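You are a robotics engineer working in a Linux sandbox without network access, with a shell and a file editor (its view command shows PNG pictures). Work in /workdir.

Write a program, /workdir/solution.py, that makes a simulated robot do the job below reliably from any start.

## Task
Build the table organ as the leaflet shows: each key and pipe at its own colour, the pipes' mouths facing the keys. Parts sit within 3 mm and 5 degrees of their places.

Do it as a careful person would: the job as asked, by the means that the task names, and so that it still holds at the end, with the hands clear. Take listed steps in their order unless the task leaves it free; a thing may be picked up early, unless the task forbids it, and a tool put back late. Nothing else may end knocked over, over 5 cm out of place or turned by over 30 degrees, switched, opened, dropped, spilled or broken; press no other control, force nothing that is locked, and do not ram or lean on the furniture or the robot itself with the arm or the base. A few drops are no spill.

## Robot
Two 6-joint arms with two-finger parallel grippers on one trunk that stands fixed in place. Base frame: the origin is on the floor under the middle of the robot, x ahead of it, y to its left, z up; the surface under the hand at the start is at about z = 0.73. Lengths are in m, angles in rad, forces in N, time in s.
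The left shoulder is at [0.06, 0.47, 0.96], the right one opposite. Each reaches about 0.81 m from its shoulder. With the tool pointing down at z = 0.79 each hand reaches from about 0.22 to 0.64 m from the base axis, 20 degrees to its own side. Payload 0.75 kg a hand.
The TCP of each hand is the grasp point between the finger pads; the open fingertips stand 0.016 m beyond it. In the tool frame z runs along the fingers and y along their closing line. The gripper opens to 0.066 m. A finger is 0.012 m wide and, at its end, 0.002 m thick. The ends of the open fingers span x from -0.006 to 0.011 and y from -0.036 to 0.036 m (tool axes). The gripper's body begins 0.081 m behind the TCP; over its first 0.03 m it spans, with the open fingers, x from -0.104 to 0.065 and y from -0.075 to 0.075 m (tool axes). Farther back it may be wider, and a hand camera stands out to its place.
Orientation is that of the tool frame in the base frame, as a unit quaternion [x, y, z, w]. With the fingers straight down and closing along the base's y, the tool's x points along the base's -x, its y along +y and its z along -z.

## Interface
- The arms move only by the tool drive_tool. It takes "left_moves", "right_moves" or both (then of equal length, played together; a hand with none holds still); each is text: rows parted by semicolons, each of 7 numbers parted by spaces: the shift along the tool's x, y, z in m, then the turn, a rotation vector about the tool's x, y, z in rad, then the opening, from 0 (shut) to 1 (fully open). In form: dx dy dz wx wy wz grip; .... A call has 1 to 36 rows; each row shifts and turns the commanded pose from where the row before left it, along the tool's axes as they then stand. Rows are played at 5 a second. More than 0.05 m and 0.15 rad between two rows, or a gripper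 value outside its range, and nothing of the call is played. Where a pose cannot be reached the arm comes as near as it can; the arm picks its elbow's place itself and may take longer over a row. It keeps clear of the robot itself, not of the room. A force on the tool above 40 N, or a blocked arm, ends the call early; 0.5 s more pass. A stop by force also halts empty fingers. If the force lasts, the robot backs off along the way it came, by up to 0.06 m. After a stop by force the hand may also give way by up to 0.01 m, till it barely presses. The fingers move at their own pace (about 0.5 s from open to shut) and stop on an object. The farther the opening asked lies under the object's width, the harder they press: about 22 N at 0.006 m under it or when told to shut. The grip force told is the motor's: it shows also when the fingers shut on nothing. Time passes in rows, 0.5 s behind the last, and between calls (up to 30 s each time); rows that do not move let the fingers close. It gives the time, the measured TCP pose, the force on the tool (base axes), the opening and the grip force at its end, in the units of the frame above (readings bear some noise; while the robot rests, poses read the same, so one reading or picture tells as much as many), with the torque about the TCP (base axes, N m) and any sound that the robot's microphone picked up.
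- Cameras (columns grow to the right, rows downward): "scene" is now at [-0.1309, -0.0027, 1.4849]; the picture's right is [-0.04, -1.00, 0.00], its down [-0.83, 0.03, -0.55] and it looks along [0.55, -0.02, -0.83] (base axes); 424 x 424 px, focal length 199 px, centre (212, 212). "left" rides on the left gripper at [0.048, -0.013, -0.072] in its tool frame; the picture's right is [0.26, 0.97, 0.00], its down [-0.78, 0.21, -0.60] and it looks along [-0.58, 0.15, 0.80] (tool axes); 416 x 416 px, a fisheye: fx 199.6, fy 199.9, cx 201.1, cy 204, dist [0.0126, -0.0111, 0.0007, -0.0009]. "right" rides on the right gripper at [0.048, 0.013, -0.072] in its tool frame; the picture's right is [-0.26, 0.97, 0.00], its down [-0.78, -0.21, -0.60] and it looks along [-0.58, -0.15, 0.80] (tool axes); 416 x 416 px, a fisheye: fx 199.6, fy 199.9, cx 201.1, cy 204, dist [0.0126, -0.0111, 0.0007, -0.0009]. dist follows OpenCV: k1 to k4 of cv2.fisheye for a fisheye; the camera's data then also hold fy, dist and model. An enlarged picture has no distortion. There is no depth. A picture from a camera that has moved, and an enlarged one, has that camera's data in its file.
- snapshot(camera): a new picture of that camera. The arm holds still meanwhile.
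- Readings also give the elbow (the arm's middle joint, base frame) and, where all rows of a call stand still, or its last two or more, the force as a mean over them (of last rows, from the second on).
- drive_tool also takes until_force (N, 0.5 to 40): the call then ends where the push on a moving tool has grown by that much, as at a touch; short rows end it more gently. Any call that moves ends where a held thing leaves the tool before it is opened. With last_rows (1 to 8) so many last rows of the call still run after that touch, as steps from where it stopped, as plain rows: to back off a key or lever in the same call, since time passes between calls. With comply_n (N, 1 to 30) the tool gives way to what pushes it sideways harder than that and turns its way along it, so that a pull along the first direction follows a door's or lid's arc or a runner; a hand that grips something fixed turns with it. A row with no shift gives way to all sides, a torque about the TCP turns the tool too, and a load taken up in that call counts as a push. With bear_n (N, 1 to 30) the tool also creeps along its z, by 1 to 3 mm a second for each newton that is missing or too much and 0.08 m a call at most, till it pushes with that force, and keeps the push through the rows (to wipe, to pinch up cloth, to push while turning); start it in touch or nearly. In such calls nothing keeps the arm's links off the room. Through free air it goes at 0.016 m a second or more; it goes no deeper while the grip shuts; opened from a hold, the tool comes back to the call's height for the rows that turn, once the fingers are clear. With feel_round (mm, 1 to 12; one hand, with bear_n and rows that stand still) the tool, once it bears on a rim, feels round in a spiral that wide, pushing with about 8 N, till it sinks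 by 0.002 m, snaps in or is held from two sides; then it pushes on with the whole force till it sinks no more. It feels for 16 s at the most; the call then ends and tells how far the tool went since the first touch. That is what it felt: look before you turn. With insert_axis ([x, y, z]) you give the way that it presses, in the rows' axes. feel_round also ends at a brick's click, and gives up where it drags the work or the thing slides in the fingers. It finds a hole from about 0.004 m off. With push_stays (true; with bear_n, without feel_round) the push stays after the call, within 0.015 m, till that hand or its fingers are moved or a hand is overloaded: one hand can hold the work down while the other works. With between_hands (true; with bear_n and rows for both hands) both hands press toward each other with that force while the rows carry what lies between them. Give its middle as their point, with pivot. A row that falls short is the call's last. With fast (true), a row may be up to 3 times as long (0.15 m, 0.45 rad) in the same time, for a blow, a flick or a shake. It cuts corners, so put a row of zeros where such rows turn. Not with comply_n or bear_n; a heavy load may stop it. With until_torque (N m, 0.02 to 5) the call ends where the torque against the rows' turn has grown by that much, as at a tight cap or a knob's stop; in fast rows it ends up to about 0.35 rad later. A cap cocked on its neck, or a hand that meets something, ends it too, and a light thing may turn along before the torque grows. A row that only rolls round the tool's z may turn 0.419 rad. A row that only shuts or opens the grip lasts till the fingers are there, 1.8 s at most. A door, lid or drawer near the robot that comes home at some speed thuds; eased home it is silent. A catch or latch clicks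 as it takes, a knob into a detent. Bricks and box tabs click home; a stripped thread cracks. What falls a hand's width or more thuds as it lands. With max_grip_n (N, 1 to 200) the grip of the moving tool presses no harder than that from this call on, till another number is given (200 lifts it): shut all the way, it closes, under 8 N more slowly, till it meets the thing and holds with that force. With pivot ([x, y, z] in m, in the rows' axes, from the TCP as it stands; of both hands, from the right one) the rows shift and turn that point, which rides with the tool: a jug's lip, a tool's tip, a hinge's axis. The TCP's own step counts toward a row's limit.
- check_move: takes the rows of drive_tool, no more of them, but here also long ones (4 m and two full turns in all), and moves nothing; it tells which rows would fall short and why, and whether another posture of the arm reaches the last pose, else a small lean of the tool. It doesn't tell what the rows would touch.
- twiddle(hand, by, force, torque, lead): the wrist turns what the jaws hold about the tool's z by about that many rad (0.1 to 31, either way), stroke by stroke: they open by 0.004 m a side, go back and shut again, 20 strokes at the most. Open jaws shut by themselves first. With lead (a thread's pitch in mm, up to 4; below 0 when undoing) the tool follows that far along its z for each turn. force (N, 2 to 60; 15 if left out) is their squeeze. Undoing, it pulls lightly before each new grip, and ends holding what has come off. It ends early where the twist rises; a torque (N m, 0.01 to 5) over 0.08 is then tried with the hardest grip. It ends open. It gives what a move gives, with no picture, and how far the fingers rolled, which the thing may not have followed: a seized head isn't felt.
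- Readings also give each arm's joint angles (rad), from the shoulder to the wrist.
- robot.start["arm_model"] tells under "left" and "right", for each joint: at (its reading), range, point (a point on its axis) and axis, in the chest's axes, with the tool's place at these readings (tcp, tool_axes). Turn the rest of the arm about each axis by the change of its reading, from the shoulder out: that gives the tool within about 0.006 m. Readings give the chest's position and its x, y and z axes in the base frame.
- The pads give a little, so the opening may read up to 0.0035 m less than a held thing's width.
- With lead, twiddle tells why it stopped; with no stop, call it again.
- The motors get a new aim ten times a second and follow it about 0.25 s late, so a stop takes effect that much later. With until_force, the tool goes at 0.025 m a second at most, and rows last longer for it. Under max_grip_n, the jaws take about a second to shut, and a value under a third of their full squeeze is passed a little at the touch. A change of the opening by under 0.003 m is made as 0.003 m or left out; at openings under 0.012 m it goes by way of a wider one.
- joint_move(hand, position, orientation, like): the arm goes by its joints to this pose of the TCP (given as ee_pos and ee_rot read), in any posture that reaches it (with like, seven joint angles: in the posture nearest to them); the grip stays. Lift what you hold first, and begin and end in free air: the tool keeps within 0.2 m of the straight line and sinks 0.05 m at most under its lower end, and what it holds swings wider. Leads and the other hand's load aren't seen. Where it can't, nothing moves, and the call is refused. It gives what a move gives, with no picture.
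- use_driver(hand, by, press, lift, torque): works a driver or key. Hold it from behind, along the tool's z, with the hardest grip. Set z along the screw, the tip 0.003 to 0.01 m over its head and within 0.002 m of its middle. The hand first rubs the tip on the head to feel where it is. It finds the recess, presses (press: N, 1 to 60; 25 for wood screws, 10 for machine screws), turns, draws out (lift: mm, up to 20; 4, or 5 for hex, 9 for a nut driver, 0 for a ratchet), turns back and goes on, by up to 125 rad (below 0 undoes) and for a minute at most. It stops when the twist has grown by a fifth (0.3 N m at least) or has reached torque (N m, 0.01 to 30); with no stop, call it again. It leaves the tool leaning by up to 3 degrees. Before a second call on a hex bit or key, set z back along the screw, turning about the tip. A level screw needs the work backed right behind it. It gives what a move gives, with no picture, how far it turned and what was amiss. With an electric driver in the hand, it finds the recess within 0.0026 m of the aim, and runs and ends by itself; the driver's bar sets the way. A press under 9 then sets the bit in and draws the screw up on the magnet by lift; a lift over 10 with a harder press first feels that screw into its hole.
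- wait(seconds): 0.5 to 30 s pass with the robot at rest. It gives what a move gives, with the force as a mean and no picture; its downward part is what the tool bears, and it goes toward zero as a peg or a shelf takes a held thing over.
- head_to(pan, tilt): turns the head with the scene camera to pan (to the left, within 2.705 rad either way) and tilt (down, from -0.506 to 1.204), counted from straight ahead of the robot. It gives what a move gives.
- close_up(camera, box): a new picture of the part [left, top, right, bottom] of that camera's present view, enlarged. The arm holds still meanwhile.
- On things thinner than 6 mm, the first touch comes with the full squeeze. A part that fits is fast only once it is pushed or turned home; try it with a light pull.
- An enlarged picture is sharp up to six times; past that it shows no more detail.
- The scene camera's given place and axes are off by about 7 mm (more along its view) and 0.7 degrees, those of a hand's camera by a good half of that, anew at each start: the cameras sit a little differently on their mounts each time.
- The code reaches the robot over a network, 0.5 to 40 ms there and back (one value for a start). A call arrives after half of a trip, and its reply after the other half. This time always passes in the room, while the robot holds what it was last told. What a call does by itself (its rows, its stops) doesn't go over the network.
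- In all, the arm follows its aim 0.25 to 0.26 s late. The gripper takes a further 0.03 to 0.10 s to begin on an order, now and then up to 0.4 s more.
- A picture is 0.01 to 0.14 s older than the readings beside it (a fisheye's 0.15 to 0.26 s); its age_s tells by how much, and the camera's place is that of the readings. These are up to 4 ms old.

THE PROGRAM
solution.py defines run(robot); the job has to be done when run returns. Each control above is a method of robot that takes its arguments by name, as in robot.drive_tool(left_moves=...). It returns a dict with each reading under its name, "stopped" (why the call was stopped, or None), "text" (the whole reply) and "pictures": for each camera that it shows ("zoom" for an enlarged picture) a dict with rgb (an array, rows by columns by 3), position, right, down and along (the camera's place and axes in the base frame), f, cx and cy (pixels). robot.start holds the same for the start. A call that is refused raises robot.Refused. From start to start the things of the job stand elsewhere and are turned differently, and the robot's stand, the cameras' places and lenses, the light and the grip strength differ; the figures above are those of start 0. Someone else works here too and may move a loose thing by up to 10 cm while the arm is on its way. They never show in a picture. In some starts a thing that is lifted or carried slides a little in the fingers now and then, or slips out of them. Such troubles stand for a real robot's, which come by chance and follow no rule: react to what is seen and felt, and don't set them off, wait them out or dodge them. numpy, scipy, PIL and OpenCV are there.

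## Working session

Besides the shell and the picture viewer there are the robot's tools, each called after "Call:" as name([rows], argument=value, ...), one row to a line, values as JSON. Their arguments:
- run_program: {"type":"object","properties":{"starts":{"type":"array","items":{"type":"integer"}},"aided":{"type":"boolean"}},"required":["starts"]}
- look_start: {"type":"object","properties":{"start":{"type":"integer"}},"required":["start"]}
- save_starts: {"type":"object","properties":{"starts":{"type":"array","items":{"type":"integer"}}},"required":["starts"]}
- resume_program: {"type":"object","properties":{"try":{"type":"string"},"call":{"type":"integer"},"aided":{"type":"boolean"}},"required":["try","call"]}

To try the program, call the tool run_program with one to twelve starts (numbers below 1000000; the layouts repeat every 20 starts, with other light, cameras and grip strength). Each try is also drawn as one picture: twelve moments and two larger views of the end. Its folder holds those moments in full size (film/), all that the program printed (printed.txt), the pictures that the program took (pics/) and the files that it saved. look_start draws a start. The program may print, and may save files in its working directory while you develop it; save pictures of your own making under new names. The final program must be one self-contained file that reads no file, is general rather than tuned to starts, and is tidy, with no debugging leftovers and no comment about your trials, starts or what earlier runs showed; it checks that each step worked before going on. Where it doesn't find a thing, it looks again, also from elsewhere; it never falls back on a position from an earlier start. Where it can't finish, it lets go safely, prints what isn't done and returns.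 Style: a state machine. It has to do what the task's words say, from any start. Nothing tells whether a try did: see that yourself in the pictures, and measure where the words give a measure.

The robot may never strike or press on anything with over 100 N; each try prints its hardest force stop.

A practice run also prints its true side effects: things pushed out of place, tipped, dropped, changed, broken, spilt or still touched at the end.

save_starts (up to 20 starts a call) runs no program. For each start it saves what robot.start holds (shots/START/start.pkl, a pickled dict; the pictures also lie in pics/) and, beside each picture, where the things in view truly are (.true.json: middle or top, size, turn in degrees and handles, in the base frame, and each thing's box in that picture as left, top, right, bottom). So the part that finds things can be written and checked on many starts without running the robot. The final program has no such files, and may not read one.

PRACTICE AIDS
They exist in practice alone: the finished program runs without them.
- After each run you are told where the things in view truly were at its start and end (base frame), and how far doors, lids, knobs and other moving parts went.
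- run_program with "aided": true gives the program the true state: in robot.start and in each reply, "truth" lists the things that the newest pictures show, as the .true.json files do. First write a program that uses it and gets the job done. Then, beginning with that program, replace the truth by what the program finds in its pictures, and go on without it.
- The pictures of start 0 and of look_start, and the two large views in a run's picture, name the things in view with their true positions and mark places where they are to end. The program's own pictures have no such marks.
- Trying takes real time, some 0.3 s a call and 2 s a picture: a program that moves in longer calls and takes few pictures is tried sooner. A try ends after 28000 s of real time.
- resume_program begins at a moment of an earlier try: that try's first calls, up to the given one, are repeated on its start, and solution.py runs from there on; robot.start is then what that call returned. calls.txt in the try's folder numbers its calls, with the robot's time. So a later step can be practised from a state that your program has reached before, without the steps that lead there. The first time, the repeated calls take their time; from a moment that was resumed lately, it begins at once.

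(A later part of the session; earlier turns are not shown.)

View /workdir/tmp/show.png

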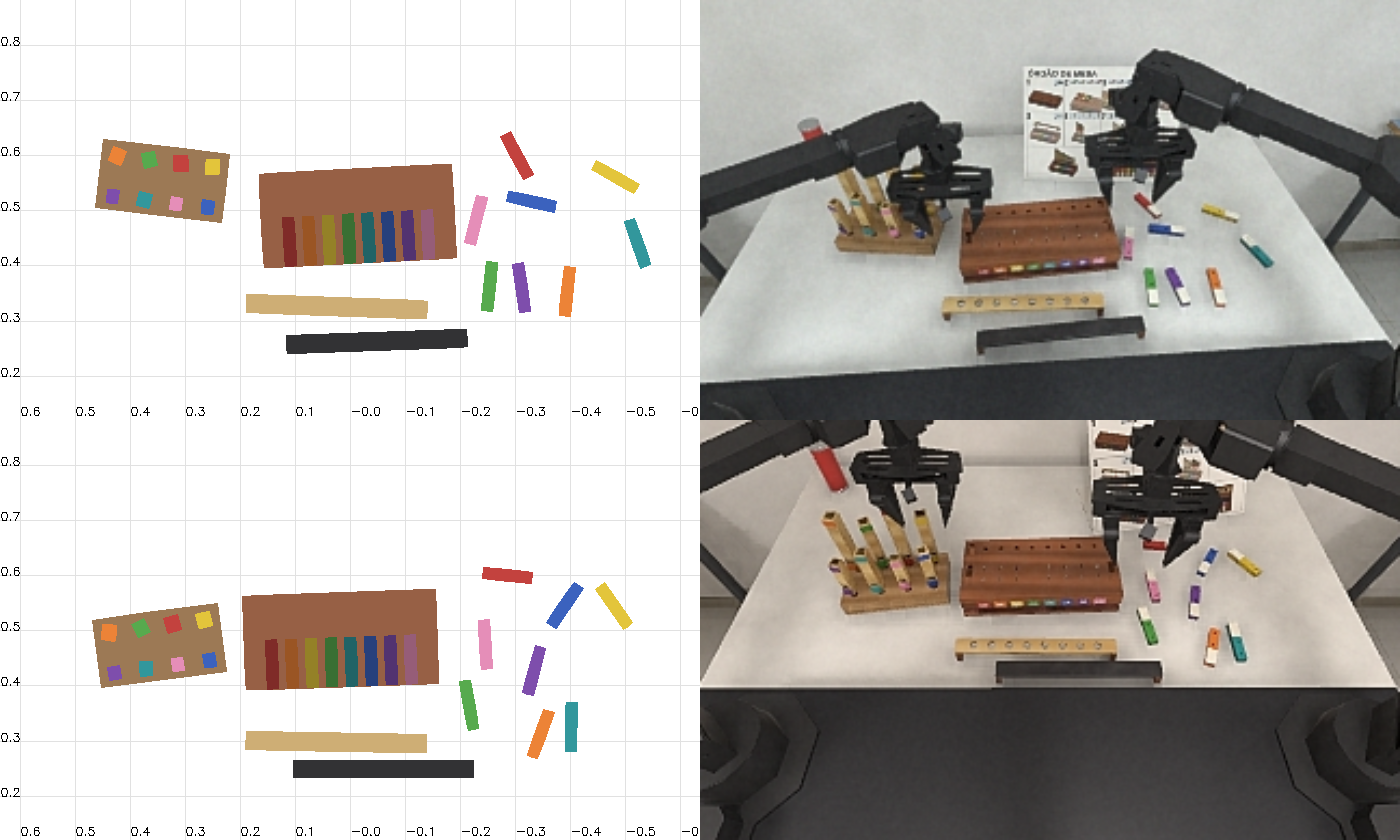

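```bash
cd /workdir && ls && wc -l parts/*.py && cat build.sh && cat parts/00_head.py parts/10_geometry.py parts/15_build.py
```

```text
build.sh
dev
ed.py
f1.py
f2.py
f3.py
f4.py
f5.py
f6.py
f7.py
fric.py
kin.py
kin2.py
kin3.py
lib.py
mock.py
mont.py
parts
pics
runs
shots
show.py
show2.py
solution.py
src
st1.py
start0
t1.py
t10.py
t11.py
t12.py
t13.py
t14.py
t15.py
t16.py
t17.py
t18.py
t2.py
t3.py
t4.py
t4b.py
t5.py
t6.py
t7.py
t8.py
t9.py
tmp
v.sh
    12 parts/00_head.py
   173 parts/10_geometry.py
    95 parts/15_build.py
   192 parts/20_parts.py
   148 parts/25_things.py
   259 parts/30_vision.py
   199 parts/40_arm.py
   286 parts/50_scene.py
   344 parts/60_planning.py
   272 parts/70_skills.py
   206 parts/80_job.py
  2186 total
#!/bin/bash
# build.sh [extra files]
cd /workdir; python - "$@" <<'P'
import glob,sys
s='\n\n'.join(open(f).read().rstrip('\n')+'\n' for f in sorted(glob.glob('parts/*.py')))
for f in sys.argv[1:]: s+=open(f).read()
open('solution.py','w').write(s); compile(s,'solution.py','exec')
P
"""Builds the table organ in the leaflet's order: keys, key rail, pipe rack, tall pipes, short pipes.

The head camera finds the parts. The hand cameras measure each part against the fingers and against
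the chest, so that the soft arms are steered by what is seen. The job runs as a state machine.
"""
from copy import copy
from itertools import product

import cv2
import numpy as np
from scipy.optimize import least_squares
from scipy.spatial.transform import Rotation
# ---------------------------------------------------------------- poses

MM = 0.001
DEG = np.pi / 180
X, Y, Z = np.eye(3)


def Rx(a):
    c, s = np.cos(a), np.sin(a)
    return np.array([[1, 0, 0], [0, c, -s], [0, s, c]])


def Ry(a):
    c, s = np.cos(a), np.sin(a)
    return np.array([[c, 0, s], [0, 1, 0], [-s, 0, c]])


def Rz(a):
    c, s = np.cos(a), np.sin(a)
    return np.array([[c, -s, 0], [s, c, 0], [0, 0, 1]])


def pose(R=np.eye(3), p=(0, 0, 0)):
    T = np.eye(4)
    T[:3, :3], T[:3, 3] = R, p
    return T


def shift(x=0.0, y=0.0, z=0.0):
    return pose(p=(x, y, z))


def raised(T, height):
    return shift(z=height) @ T


def inv(T):
    return pose(T[:3, :3].T, -T[:3, :3].T @ T[:3, 3])


def apply(T, points):
    return np.asarray(points) @ T[:3, :3].T + T[:3, 3]


def skew(v):
    return np.array([[0, -v[2], v[1]], [v[2], 0, -v[0]], [-v[1], v[0], 0]])


def from_twist(xi):
    """The pose for a shift xi[:3] and a rotation vector xi[3:]."""
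    return pose(cv2.Rodrigues(np.asarray(xi[3:], float))[0], xi[:3])


def to_twist(T):
    return np.r_[T[:3, 3], Rotation.from_matrix(T[:3, :3]).as_rotvec()]


def adjoint(T):
    """Maps a small twist in T's own frame to the frame that T is given in."""
    A = np.zeros((6, 6))
    A[:3, :3] = A[3:, 3:] = T[:3, :3]
    A[:3, 3:] = skew(T[:3, 3]) @ T[:3, :3]
    return A


def spread(lengths, angles):
    """A pose covariance from standard deviations in mm and degrees."""
    return np.diag(np.r_[np.broadcast_to(lengths, 3) * MM, np.broadcast_to(angles, 3) * DEG] ** 2)


def carried(cov, T):
    """A pose covariance, expressed in the frame T instead of its own."""
    A = adjoint(inv(T))
    return A @ cov @ A.T


def widened(info, cov):
    """What is left of some information about a pose when noise with the spread cov is added."""
    return np.linalg.solve(np.eye(6) + info @ cov, info)


def yaw_of(T):
    return np.arctan2(T[1, 0], T[0, 0])


def tilt_of(T):
    return np.arccos(np.clip(T[2, 2], -1, 1))


def wrap(a):
    return (a + np.pi) % (2 * np.pi) - np.pi


def flat(x, y, z, yaw):
    return pose(Rz(yaw), (x, y, z))


def levelled(T, z):
    return flat(T[0, 3], T[1, 3], z, yaw_of(T))


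def between(A, B, t):
    return A @ from_twist(t * to_twist(inv(A) @ B))


def apart(A, B):
    """Distance and angle between two poses."""
    xi = to_twist(inv(A) @ B)
    return np.linalg.norm(xi[:3]), np.linalg.norm(xi[3:])


class Boxes:
    """A set of oriented boxes: poses of their middles and half sizes."""

    def __init__(self, poses=(), halves=()):
        self.T = np.array(poses, float).reshape(-1, 4, 4)
        self.half = np.array(halves, float).reshape(-1, 3)

    @staticmethod
    def of(*corners):
        lo, hi = np.array(corners, float).transpose(1, 0, 2)
        return Boxes([pose(p=c) for c in (lo + hi) / 2], np.abs(hi - lo) / 2)

    def __add__(self, other):
        return Boxes(np.concatenate([self.T, other.T]), np.concatenate([self.half, other.half]))

    def moved(self, T):
        return Boxes(T @ self.T, self.half)

    def grown(self, margin):
        return Boxes(self.T, self.half + margin)

    def local(self, points):
        return (points[None] - self.T[:, None, :3, 3]) @ self.T[:, :3, :3]

    def only(self, keep):
        return Boxes(self.T[keep], self.half[keep])

    def distances(self, point):
        return np.linalg.norm(np.maximum(np.abs(self.local(point[None])[:, 0]) - self.half, 0), axis=1)

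    def clearance(self, points, limit=0.05):
        """The least distance from the points to the boxes (negative inside), up to limit."""
        lo, hi = points.min(0), points.max(0)
        reach = np.einsum("nij,nj->ni", np.abs(self.T[:, :3, :3]), self.half) + limit
        close = self.only(((self.T[:, :3, 3] + reach > lo) & (self.T[:, :3, 3] - reach < hi)).all(1))
        if not len(close.T):
            return limit
        d = np.abs(close.local(points)) - close.half[:, None]
        deepest = d.max(2).min()
        if deepest <= 0 or deepest > limit:
            return min(deepest, limit)
        return min(limit, np.sqrt((np.maximum(d, 0) ** 2).sum(2).min()))

    def hide(self, points):
        """Which points the boxes hide from the origin."""
        if not len(self.T):
            return np.zeros(len(points), bool)
        eye = self.local(np.zeros((1, 3)))
        ray = self.local(points) - eye
        ray[np.abs(ray) < 1e-9] = 1e-9
        a, b = (-self.half[:, None] - eye) / ray, (self.half[:, None] - eye) / ray
        enter, leave = np.minimum(a, b).max(2), np.maximum(a, b).min(2)
        return ((enter < leave) & (enter < 1) & (leave > 0)).any(0)

    def surface(self, step):
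        """Points on the boxes' faces."""
        out = []
        for T, half in zip(self.T, self.half):
            ticks = [np.linspace(-1, 1, int(np.ceil(2 * h / step)) + 1) for h in half]
            grid = np.stack(np.meshgrid(*ticks), -1).reshape(-1, 3)
            out.append(apply(T, grid[np.abs(grid).max(1) > 0.999] * half))
        return np.vstack(out)
# ---------------------------------------------------------------- the robot's build

TABLE = 0.73
SIDES = {"left": -1.0, "right": 1.0}
JOINTS = [0, 1, 3, 4, 5, 6]
LOWEST = np.array([-1.2, -1.3, 0.52, -2.85, -1.65, -2.85])
HIGHEST = np.array([2.2, 1.14, 2.7, 2.85, 2.0, 2.85])
RESERVE = np.array([0.2, 0.055, 0.2, 0.15, 0.13, 0.15])
UPPER_ARM, FOREARM, HAND = np.array([0.06, 0, 0.3]), 0.3, 0.2
DOWN = np.diag([-1.0, 1.0, -1.0])
FULL_OPENING = 66 * MM
FINGERTIP = np.array([3.8, 0, 16]) * MM
CAMERA_MOUNTS = {
    "left": pose(Rotation.from_rotvec([-0.5437, -0.4184, 1.2642]).as_matrix(), np.array([48.3, -12.8, -72.5]) * MM),
    "right": pose(Rotation.from_rotvec([-0.4476, -0.5823, 1.7596]).as_matrix(), np.array([48.3, 12.8, -72.5]) * MM),
}
HAND_BODY = Boxes.of(*MM * np.array([
    [(-21, -75, -107), (21, 75, -81)], [(21, -32, -108), (65, 32, -81)], [(42, -22, -81), (58, 22, -73)],
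    [(-50, -38, -145), (25, 38, -107)], [(-122, -25, -145), (-50, 25, -99)], [(-28, -38, -232), (28, 38, -145)]]))
HAND_POINTS = HAND_BODY.surface(0.024)
LIMB_RADIUS = 0.042


def shoulder_of(side):
    return np.array([0.06, -0.47 * SIDES[side], 0.96])


def chain(side, q):
    """The elbow, the wrist and the tool's pose at the joint angles q."""
    s = SIDES[side]
    base = Rz(s * q[0])
    forearm = base @ Ry(q[1] + q[2])
    elbow = shoulder_of(side) + base @ Ry(q[1]) @ UPPER_ARM
    wrist = elbow + FOREARM * forearm[:, 2]
    R = forearm @ Rz(s * q[3]) @ Ry(q[4]) @ Rz(s * q[5])
    return elbow, wrist, pose(R, wrist + HAND * R[:, 2])


def tool_at(side, q):
    return chain(side, q)[2]


def postures(side, T):
    """Joint angles for the tool pose T with the elbow up, for both ways to turn the wrist."""
    s, upper = SIDES[side], np.linalg.norm(UPPER_ARM)
    w = T[:3, 3] - HAND * T[:3, 2] - shoulder_of(side)
    span = np.sqrt(w @ w)
    if not 0.05 < span < upper + FOREARM:
        return []
    heading, slope = np.arctan2(w[1], w[0]), np.arccos(w[2] / span)
    lift = slope - np.arccos((upper ** 2 + span ** 2 - FOREARM ** 2) / (2 * upper * span))
    lift -= np.arctan2(UPPER_ARM[0], UPPER_ARM[2])
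    reach = slope + np.arccos((FOREARM ** 2 + span ** 2 - upper ** 2) / (2 * FOREARM * span))
    M = (Rz(heading) @ Ry(reach)).T @ T[:3, :3]
    bend = np.arccos(min(max(M[2, 2], -1), 1))
    return [np.array([s * heading, lift, reach - lift, s * np.arctan2(g * M[1, 2], g * M[0, 2]), g * bend,
                      s * np.arctan2(g * M[2, 1], -g * M[2, 0])]) for g in (1, -1)]


def finger_section(depth):
    """A finger's extent in x and, from its tip's inner face, in y, at a depth behind the tip (mm)."""
    return max(-1.5 - 0.38 * depth, -30), 9 + 0.22 * depth + 9 * (depth > 50), 0.09 * depth, min(2.8 + 0.41 * depth, 27)


FINGER_DEPTHS = np.array([0, 4, 8, 13, 18, 24, 31, 40, 50, 60, 72, 84, 97])


def finger_points(opening):
    """Points on the surface of both fingers, in the tool frame."""
    return np.vstack([(FINGER_SURFACE + Y * opening / 2) * (1, side, 1) for side in (-1, 1)])


def finger_track(opening, length):
    """The fingers' points, and those that their tips pass on the way in."""
    points = finger_points(opening)
    tips = points[points[:, 2] > 0.011]
    return np.vstack([points] + [tips - Z * back for back in np.linspace(0, length, 6)[1:]])


def finger_boxes(opening):
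    ends = FINGER_SLICES + Y * opening / 2
    return Boxes.of(*ends, *ends * (1, -1, 1))


def finger_model():
    points, slices = [], []
    for near, far in zip(FINGER_DEPTHS, FINGER_DEPTHS[1:]):
        x0, x1, y0, y1 = finger_section(near)
        points += [(x, y, 16 - near) for x in (x0, (x0 + x1) / 2, x1) for y in (y0, y1)]
        x0, x1, y0, y1 = finger_section((near + far) / 2)
        slices.append([(x0, y0, 16 - far), (x1, y1, 16 - near)])
    return np.array(points) * MM, np.array(slices) * MM


FINGER_SURFACE, FINGER_SLICES = finger_model()
```

```bash
cd /workdir && cat parts/60_planning.py
```

```text
# ---------------------------------------------------------------- planning

STAND_OFFS = (0.05, 0.08)
HOVER = 0.022
PICK_GAPS = (0.016, 0.011, 0.007)
RELEASE_GAPS = (0.014, 0.009, 0.005)
SWAP_GAP = 0.014
SWAP_COST = 1.1
KEEP_BONUS = 0.5
PARKING = (0.25, 0.62, 1.12)
FREE_TABLE = ((0.27, -0.55), (0.72, 0.55))
EASY_ENOUGH = 2.2
PULLS = np.arange(0.02, 0.25, 0.02)
PULL_SPARE = 0.03
WALL_GAP = 0.007
CHEST_GYRATION = 0.15


def strain(q):
    """How awkward a posture is: a stretched elbow, a straight wrist, a joint near its limit."""
    tight = np.maximum(0, np.maximum(q - HIGHEST, LOWEST - q) + 0.2)
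    return 5 * max(0, 0.95 - q[2]) ** 2 + 12 * max(0, 0.55 - abs(q[4])) ** 2 + 8 * (tight ** 2).sum()


def posture_for(side, poses, slack=0.0):
    """The least strained joint angles for a row of nearby poses, with their strain; or None."""
    best = None
    rows = [postures(side, poses[0])]
    if not any(allowed(q, slack * RESERVE) for q in rows[0]):
        return None
    rows += [postures(side, T) for T in poses[1:]]
    for qs in zip(*rows):
        if all(allowed(q, slack * RESERVE) and abs(q[4]) > 0.25 - 0.1 * slack and np.abs(q - qs[0]).max() < 0.8 + slack / 2 for q in qs):
            cost = max(strain(q) for q in qs)
            if best is None or cost < best[0]:
                best = cost, qs
    return best


def backed(T, distance):
    return T @ shift(z=-distance)


class Hold:
    """An arm's grasp of a part that is at the pose T. Postures: at the part, backed off from it, and raised with it."""

    def __init__(self, arm, grasp, T, qs=(), gap=SWAP_GAP, stand_off=STAND_OFFS[0], cost=0.0):
        self.arm, self.grasp, self.T, self.qs = arm, grasp, T, qs
        self.gap, self.stand_off, self.cost = gap, stand_off, cost


def holds(arms, grasps, T, obstacles, gaps, lift, slack=0.0):
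    """The ways in which the arms can hold a part at T, come and go, and raise it by lift. slack is the share of the margins given up."""
    found, keep = [], 1 - slack
    for grasp in grasps:
        tool = T @ grasp.T
        able = [arm for arm in arms if any(allowed(q, slack * RESERVE) for q in postures(arm.side, tool))]
        fingers = finger_points(grasp.width + gaps[0])
        stand_off = able and next((d for d in STAND_OFFS if obstacles.clearance(apply(backed(tool, d), fingers), 0.01) > 0.007 * keep), 0)
        if not stand_off:
            continue
        leeways = [obstacles.clearance(apply(tool, finger_track(grasp.width + gap, stand_off)), min(gap / 2, 0.005)) for gap in gaps]
        widest = int(np.argmax(leeways))
        for arm in able if leeways[widest] > (0.4 - 2 * slack) * MM else ():
            best = posture_for(arm.side, [tool, backed(tool, stand_off), raised(tool, lift)], slack)
            room = best and min(arm_room(arm.side, q, HAND_POINTS, obstacles, 0.025) for q in best[1])
            if best and room > 0.006 * keep:
                tightness = (1 - room / 0.025) ** 2 + 2 * (1 - leeways[widest] / 0.005) ** 2 + 0.1 * widest + 10 * (stand_off - STAND_OFFS[0])
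                found.append(Hold(arm, grasp, T, best[1], gaps[widest], stand_off, best[0] + tightness + grasp.cost / 2))
    return sorted(found, key=lambda h: h.cost)


def lift_for(part):
    return 0.055 if part.kind == "pipe" else 0.045


def trailed(T, handle, step):
    """The pose of the chest at T after a point of it has been drawn by step over the table."""
    for _ in range(8):
        lever = T[:3, :3] @ handle
        turn = np.cross(lever, step / 8)[2] / (lever @ lever + CHEST_GYRATION ** 2)
        T = shift(*step / 8) @ T @ flat(*handle, turn) @ shift(*-handle)
    return T


class Planner:
    """Chooses grasps, hand-overs and paths."""

    def __init__(self, scene):
        self.scene = scene
        self.rng = np.random.default_rng(1)
        self.lenses = {side: View(scene.robot.start["pictures"][side], scene.white[side]) for side in SIDES}

    def still(self, *but):
        return self.scene.obstacles(*self.scene.arms, *but)

    def picks(self, part, *but):
        grasps = part.grasps + (part.spare if tilt_of(part.T) > 30 * DEG else [])
        return holds(self.scene.arms, grasps, part.T, self.still(part, *but), PICK_GAPS, lift_for(part))

    def lying_in(self, room, *but):
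        """The loose parts that reach into some boxes."""
        return [p for p in self.scene.loose()[1:-1] if p not in but and p.T is not None and room.clearance(apply(p.T, p.surface)) < 0.015]

    def blocker(self, part):
        """A loose part that keeps the hands from this one, or None."""
        if self.picks(part):
            return None
        return next((other for other in self.lying_in(part.boxes().grown(0.04), part) if self.picks(part, other)), None)

    def places(self, part, arms, grasps, slack=0.0):
        found = [hold for home in part.homes for hold in
                 holds(arms, grasps, self.scene.chest.T @ home, self.still(part), RELEASE_GAPS, part.depth + HOVER, slack)]
        for hold in found:
            hold.cost += np.log1p((self.blur(part, hold) / MM) ** 2)
        return sorted(found, key=lambda h: h.cost)

    def blur(self, part, hold):
        """How badly the hand's camera can tell where the held part's feet are on the chest."""
        side, chest = hold.arm.side, self.scene.chest
        tool = inv(CAMERA_MOUNTS[side])
        held = tool @ inv(hold.grasp.T)
        base = held @ inv(raised(hold.T, part.depth)) @ chest.T
        fingers = finger_boxes(hold.grasp.width).moved(tool)
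        cov = 0
        for shape, T, prior, cover in ((part.shape, held, carried(IN_HAND, inv(hold.grasp.T)), fingers),
                                       (self.scene.shape_of(chest), base, carried(HAND_ERROR, base), fingers + part.shape.boxes.moved(held))):
            line = Outline(self.lenses[side], shape, T, cover, spacing=9.0)
            J = edge_jacobian(self.lenses[side], line, T) * np.sqrt(line.weight * (line.inner != line.outer))[:, None]
            cov += carried(np.linalg.inv(J.T @ J + np.linalg.inv(prior)), inv(T) @ held)
        return max(np.sqrt(np.trace(carried(cov, shift(*foot))[:2, :2])) for foot in part.feet)

    def swap(self, part, giver, given, taker, taken):
        """Where two arms can hold a part at once with these grasps: the giver's and the taker's Hold, or None."""
        relative = inv(given.T) @ taken.T
        closed = HAND_BODY.grown(0.012) + finger_boxes(given.width + SWAP_GAP)
        points = np.vstack([finger_points(taken.width + SWAP_GAP), HAND_POINTS])
        room = min(closed.clearance(apply(T, points), 0.03) for T in (relative, backed(relative, 0.03), shift(z=0.03) @ relative))
        if room < 0.014:
            return None
        middle = (given.T[:3, 3] + taken.T[:3, 3]) / 2
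        inward = [np.array([0.3, 0.8 * SIDES[arm.side], -0.5]) for arm in (giver, taker)]
        facing = Rotation.align_vectors(inward, [given.T[:3, 2], taken.T[:3, 2]])[0]
        obstacles, found = self.still(part), []
        for _ in range(60):
            R = (Rotation.from_rotvec(self.rng.normal(0, (0.3, 0.7, 0.3))) * facing).as_matrix()
            T = pose(R, self.rng.uniform((0.32, -0.12, 0.93), (0.45, 0.12, 1.12)) - R @ middle)
            both = [posture_for(arm.side, [T @ g.T, backed(T @ g.T, 0.06)]) for arm, g in ((giver, given), (taker, taken))]
            if None not in both:
                found.append((both[0][0] + both[1][0] + 3 * (apply(T, middle)[2] - 0.93), T, both[0][1], both[1][1]))
        for cost, T, mine, theirs in sorted(found, key=lambda f: f[0])[:12]:
            limbs = arm_boxes(giver.side, mine[0], given.width).only(slice(-2, None)) + HAND_BODY.grown(-0.005).moved(T @ given.T)
            if (obstacles.clearance(apply(T, part.surface)) > 0.035
                    and all(arm_room(giver.side, q, HAND_POINTS, obstacles, 0.04) > 0.035 for q in mine)
                    and all(arm_room(taker.side, q, HAND_POINTS, obstacles + limbs, 0.04) > 0.035 for q in theirs)):
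                cost += 1 - room / 0.03 + taken.cost / 2
                return Hold(giver, given, T, mine, cost=cost), Hold(taker, taken, T, theirs)
        return None

    def swap_toward(self, part, starts, ends):
        """The cheapest pair of a start and an end on different arms with a hand-over between them."""
        pairs = sorted(((a.cost + b.cost, a, b) for a in starts for b in ends if a.arm is not b.arm), key=lambda p: p[0])
        best = None
        for cost, a, b in pairs[:1500]:
            if best and cost > best[0] - 0.5:
                break
            meeting = self.swap(part, a.arm, a.grasp, b.arm, b.grasp)
            if meeting and (best is None or cost + meeting[0].cost < best[0]):
                best = cost + meeting[0].cost, a, meeting
        return best

    def first_hold(self, part):
        """How to pick a part up so that it gets to its place most easily. A leaning grasp is the last resort."""
        picks, places = self.picks(part), self.places(part, self.scene.arms, part.square)
        if not picks or not places:
            raise Trouble(f"no hand can reach {'the place of ' if picks else ''}the {part.name}")
        square = [pick for pick in picks if not pick.grasp.leans]
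        if not square or square[0].cost > picks[0].cost + 2 * SWAP_COST:
            return picks[0]
        direct = [(a.cost + b.cost, a) for a in square for b in places if a.arm is b.arm and a.grasp is b.grasp]
        best = min(direct, key=lambda d: d[0], default=(np.inf, square[0]))
        if best[0] > square[0].cost + places[0].cost + SWAP_COST:
            swap = self.swap_toward(part, square, places)
            if swap and swap[0] + SWAP_COST < best[0]:
                best = swap
        return best[1]

    def next_holds(self, arm):
        """For a held part: its Hold at its place, or the two Holds of a hand-over (perhaps the first of two), or none."""
        part, taker = arm.part, self.scene.other(arm)
        now = Hold(arm, Grasp(arm.grasp, arm.width, arm.planned.cost), part.T)
        options = [(hold.cost - KEEP_BONUS, [hold]) for hold in self.places(part, [arm], [now.grasp], slack=0.5)[:1]]

        def worth(least):
            return all(cost > least for cost, _ in options)

        if worth(SWAP_COST):
            swap = self.swap_toward(part, [now], self.places(part, [taker], part.square))
            options += [(swap[0] + SWAP_COST, swap[2])] if swap else []
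        ends = self.places(part, [arm], part.square)[:6] if worth(2 * SWAP_COST + 1) else []
        for grasp in sorted(part.square, key=lambda g: g.cost) if ends else ():
            meeting = self.swap(part, arm, now.grasp, taker, grasp)
            end = meeting and next((end for end in ends if self.swap(part, taker, grasp, arm, end.grasp)), None)
            if end:
                options.append((end.cost + 2 * SWAP_COST + 1, meeting))
                break
        return min(options, key=lambda option: option[0], default=(0, []))[1]

    def free_spot(self, arm, part, grasp, keep_clear):
        """A Hold that sets a part down between level fingers, as near to a way of resting as the grasp allows; or None."""
        obstacles = self.still(part) + keep_clear
        others = obstacles.only(slice(1, None))
        ways = [(part.falls, lean) for lean in (0, 25, 50)] if part.kind == "pipe" else [(part.rests, 0), (part.falls, 0)]
        for rests, lean in ways:
            found = []
            for _ in range(8000):
                if len(found) == 40:
                    break
                yaw, spin = self.rng.uniform(-np.pi, np.pi, 2)
                R = Rz(yaw) @ Rx(lean * DEG) @ Rz(spin) @ rests[self.rng.integers(len(rests))].T[:3, :3]
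                T = pose(R, (*self.rng.uniform(*FREE_TABLE), TABLE - (part.surface @ R[2]).min()))
                points = apply(T, part.surface)
                on_table = (points[:, :2] > FREE_TABLE[0]).all() and (points[:, :2] < FREE_TABLE[1]).all()
                if on_table and abs(R[2] @ grasp.T[:3, 1]) < 0.3 and others.clearance(points) > 0.015:
                    found += holds([arm], [grasp], T, obstacles, PICK_GAPS[:1], lift_for(part))
            if found:
                return min(found, key=lambda hold: hold.cost + apart(hold.T, part.T)[0] - 30 * others.clearance(apply(hold.T, part.surface)))
        return None

    def aside_hold(self, part, keep_clear):
        """How to pick a part up so that it can be set down elsewhere."""
        picks = self.picks(part)
        options = [(pick.cost + spot.cost + 10 * tilt_of(spot.T), pick)
                   for arm in self.scene.arms for pick in [p for p in picks if p.arm is arm][:3]
                   if (spot := self.free_spot(arm, part, pick.grasp.square, keep_clear))]
        if not options:
            raise Trouble(f"the {part.name} can't be moved out of the way")
        return min(options, key=lambda option: option[0])[1]

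    def within_reach(self, chest_T):
        """Whether every part that is still to come can be set into its place when the chest is at chest_T."""
        scene = self.scene
        built = self.still(scene.chest, *scene.parts) + scene.chest.shape.boxes.moved(chest_T)
        jobs = []
        for k, part in enumerate(scene.parts):
            waiting = (later.boxes() for later in scene.parts[k + 1:] if later.kind == "pipe" and later.seat is None)
            jobs += [(part, sum(waiting, built))] * (part.seat is None)
            built += part.shape.boxes.moved(chest_T @ part.homes[0])
        return all(any(hold.cost < EASY_ENOUGH for home in part.homes for grasp in part.square
                       for hold in holds(scene.arms, [grasp], chest_T @ home, around, RELEASE_GAPS, part.depth + HOVER))
                   for part, around in sorted(jobs, key=lambda job: -(chest_T @ job[0].homes[0])[0, 3]))

    def wall_holds(self, arms, grasps, T):
        sunk = self.scene.chest.shape.boxes.moved(raised(T, -0.012))
        return holds(arms, grasps, T, self.still(*self.scene.loose()[:-1]) + sunk, (WALL_GAP,), 0.0)

    def pull(self):
        """The chest's Holds at both ends of the shortest pull that brings all places within reach, or else nearest; or None."""
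        scene, chest = self.scene, self.scene.chest
        fixed, rim = self.still(chest, *scene.parts), chest.surface[np.abs(chest.surface[:, 2] + 0.02) < 0.015]
        starts, best = self.wall_holds(scene.arms, wall_grasps(), chest.T), None
        for distance in PULLS:
            options = []
            for start, swing in product(starts, (0, -20, 20)):
                handle, line = apply(start.grasp.T, FINGERTIP), Rz(swing * DEG) @ -X
                goal = trailed(chest.T, handle, (distance + PULL_SPARE) * line)
                points = apply(goal, rim)
                if points[:, 0].min() > DECK_SHADOW and fixed.clearance(points) > 0.012:
                    options += [(start.cost + end.cost + abs(swing) / 40, start, end, trailed(chest.T, handle, distance * line))
                                for end in self.wall_holds([start.arm], [start.grasp], goal) if np.abs(end.qs[0] - start.qs[0]).max() < 1.3]
            for cost, start, end, T in sorted(options, key=lambda option: option[0])[:12]:
                if self.within_reach(T):
                    return start, end
                farthest = apply(T, rim)[:, 0].max() + 0.02 * cost + 0.1 * distance
                if best is None or farthest < best[0]:
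                    best = farthest, start, end
        return best and best[1:]

    def route(self, arm, goal, widening=0.12):
        """Joint angles by which an arm and its load get to goal with a berth that widens away from both ends."""
        obstacles, points, start = self.scene.obstacles(arm, arm.part), arm.points(), arm.q
        ends = [(q, arm_room(arm.side, q, points, obstacles, 0.04)) for q in (start, goal)]

        def length(path):
            return (np.abs(np.diff(path, axis=0)) @ SWEEP).sum()

        def free(a, b):
            for t in self.rng.permutation(np.linspace(0, 1, int(length([a, b]) / 0.025) + 3)):
                q = a + t * (b - a)
                needed = min(0.03, *(min(room, 0.6 * room) + widening * length([q, end]) - 1e-4 for end, room in ends))
                if arm_room(arm.side, q, points, obstacles, 0.035) < needed:
                    return False
            return True

        def exits(q):
            T = tool_at(arm.side, q)
            vias = [v for P in (raised(T, 0.05), backed(T, 0.07), raised(backed(T, 0.05), 0.08), shift(-0.04, 0, 0.17) @ T)
                    for v in postures(arm.side, P) if allowed(v, RESERVE) and np.abs(v - q).max() < 1.2 and abs(v[4]) > STRAIGHT_WRIST]
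            return [[]] + [[v] for v in vias if free(q, v)]

        if ends[1][1] < -0.004:
            raise Trouble(f"something is where the {arm.side} arm is to go")
        if free(start, goal):
            return [goal]
        outs, ins = [[start] + e for e in exits(start)], [e + [goal] for e in exits(goal)]
        for a, b in sorted(((a, b) for a in outs for b in ins), key=lambda p: length(p[0] + p[1])):
            if free(a[-1], b[0]):
                return a[1:] + b
        for attempt in range(150):
            via = start + self.rng.uniform(0.1, 0.9, 6) * (goal - start) + self.rng.normal(0, 0.15 + attempt / 200, 6)
            via = partway(start, np.clip(via - (0, 0.3, 0, 0, 0, 0), LOWEST, HIGHEST), 1)
            a = next((a for a in outs[::-1] if free(a[-1], via)), None)
            b = a and next((b for b in ins[::-1] if free(via, b[0])), None)
            if b:
                return a[1:] + [via] + b
        if widening > 0.05:
            return self.route(arm, goal, 0.03)
        raise Trouble(f"the {arm.side} arm finds no free way")

    def viewpoint(self, arm, target, tilt, distance, roll=0, swing=0):
        """A free posture from which a hand's camera sees a point beside the fingers, or None."""
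        heading = np.arctan2(*(target - shoulder_of(arm.side))[1::-1]) + swing * DEG
        obstacles = self.scene.obstacles(arm)
        for more_tilt, farther in ((0, 0), (12, 0), (0, 0.05), (12, 0.05), (24, 0.05), (12, 0.11), (24, 0.11), (36, 0.11)):
            R = Rz(heading) @ Ry(-(tilt + more_tilt) * DEG) @ DOWN @ Rz(roll * DEG)
            eye = target - (distance + farther) * R @ (-0.3, 0, 0.95)
            best = posture_for(arm.side, [pose(R, eye - R @ arm.mount[:3, 3])])
            if best and arm_room(arm.side, best[1][0], arm.points(), obstacles, 0.05) > 0.045:
                return best[1][0]
        return None

    def calibration_postures(self, arm):
        """Postures from which a hand's camera sees much of the chest, each unlike the ones before it."""
        chest, view, found = self.scene.chest, copy(self.lenses[arm.side]), []
        for x, tilt, roll, swing in product((-0.09, 0, 0.09), (10, 35), (0, 75, 150, -80), (-30, 0, 30)):
            q = self.viewpoint(arm, apply(chest.T, x * X), tilt, 0.19, roll, swing)
            if q is not None:
                view.T = tool_at(arm.side, q) @ arm.mount
                found.append((q, self.scene.showing(view, chest) * np.exp(-2 * strain(q))))
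        chosen = []
        while found and len(chosen) < 8:
            novelty = [min((np.linalg.norm((q - c) * (2, 2, 2, 1, 1.5, 0.35)) for c in chosen), default=1) for q, _ in found]
            chosen.append(found.pop(np.argmax(np.multiply(novelty, [worth for _, worth in found])))[0])
        return chosen
```

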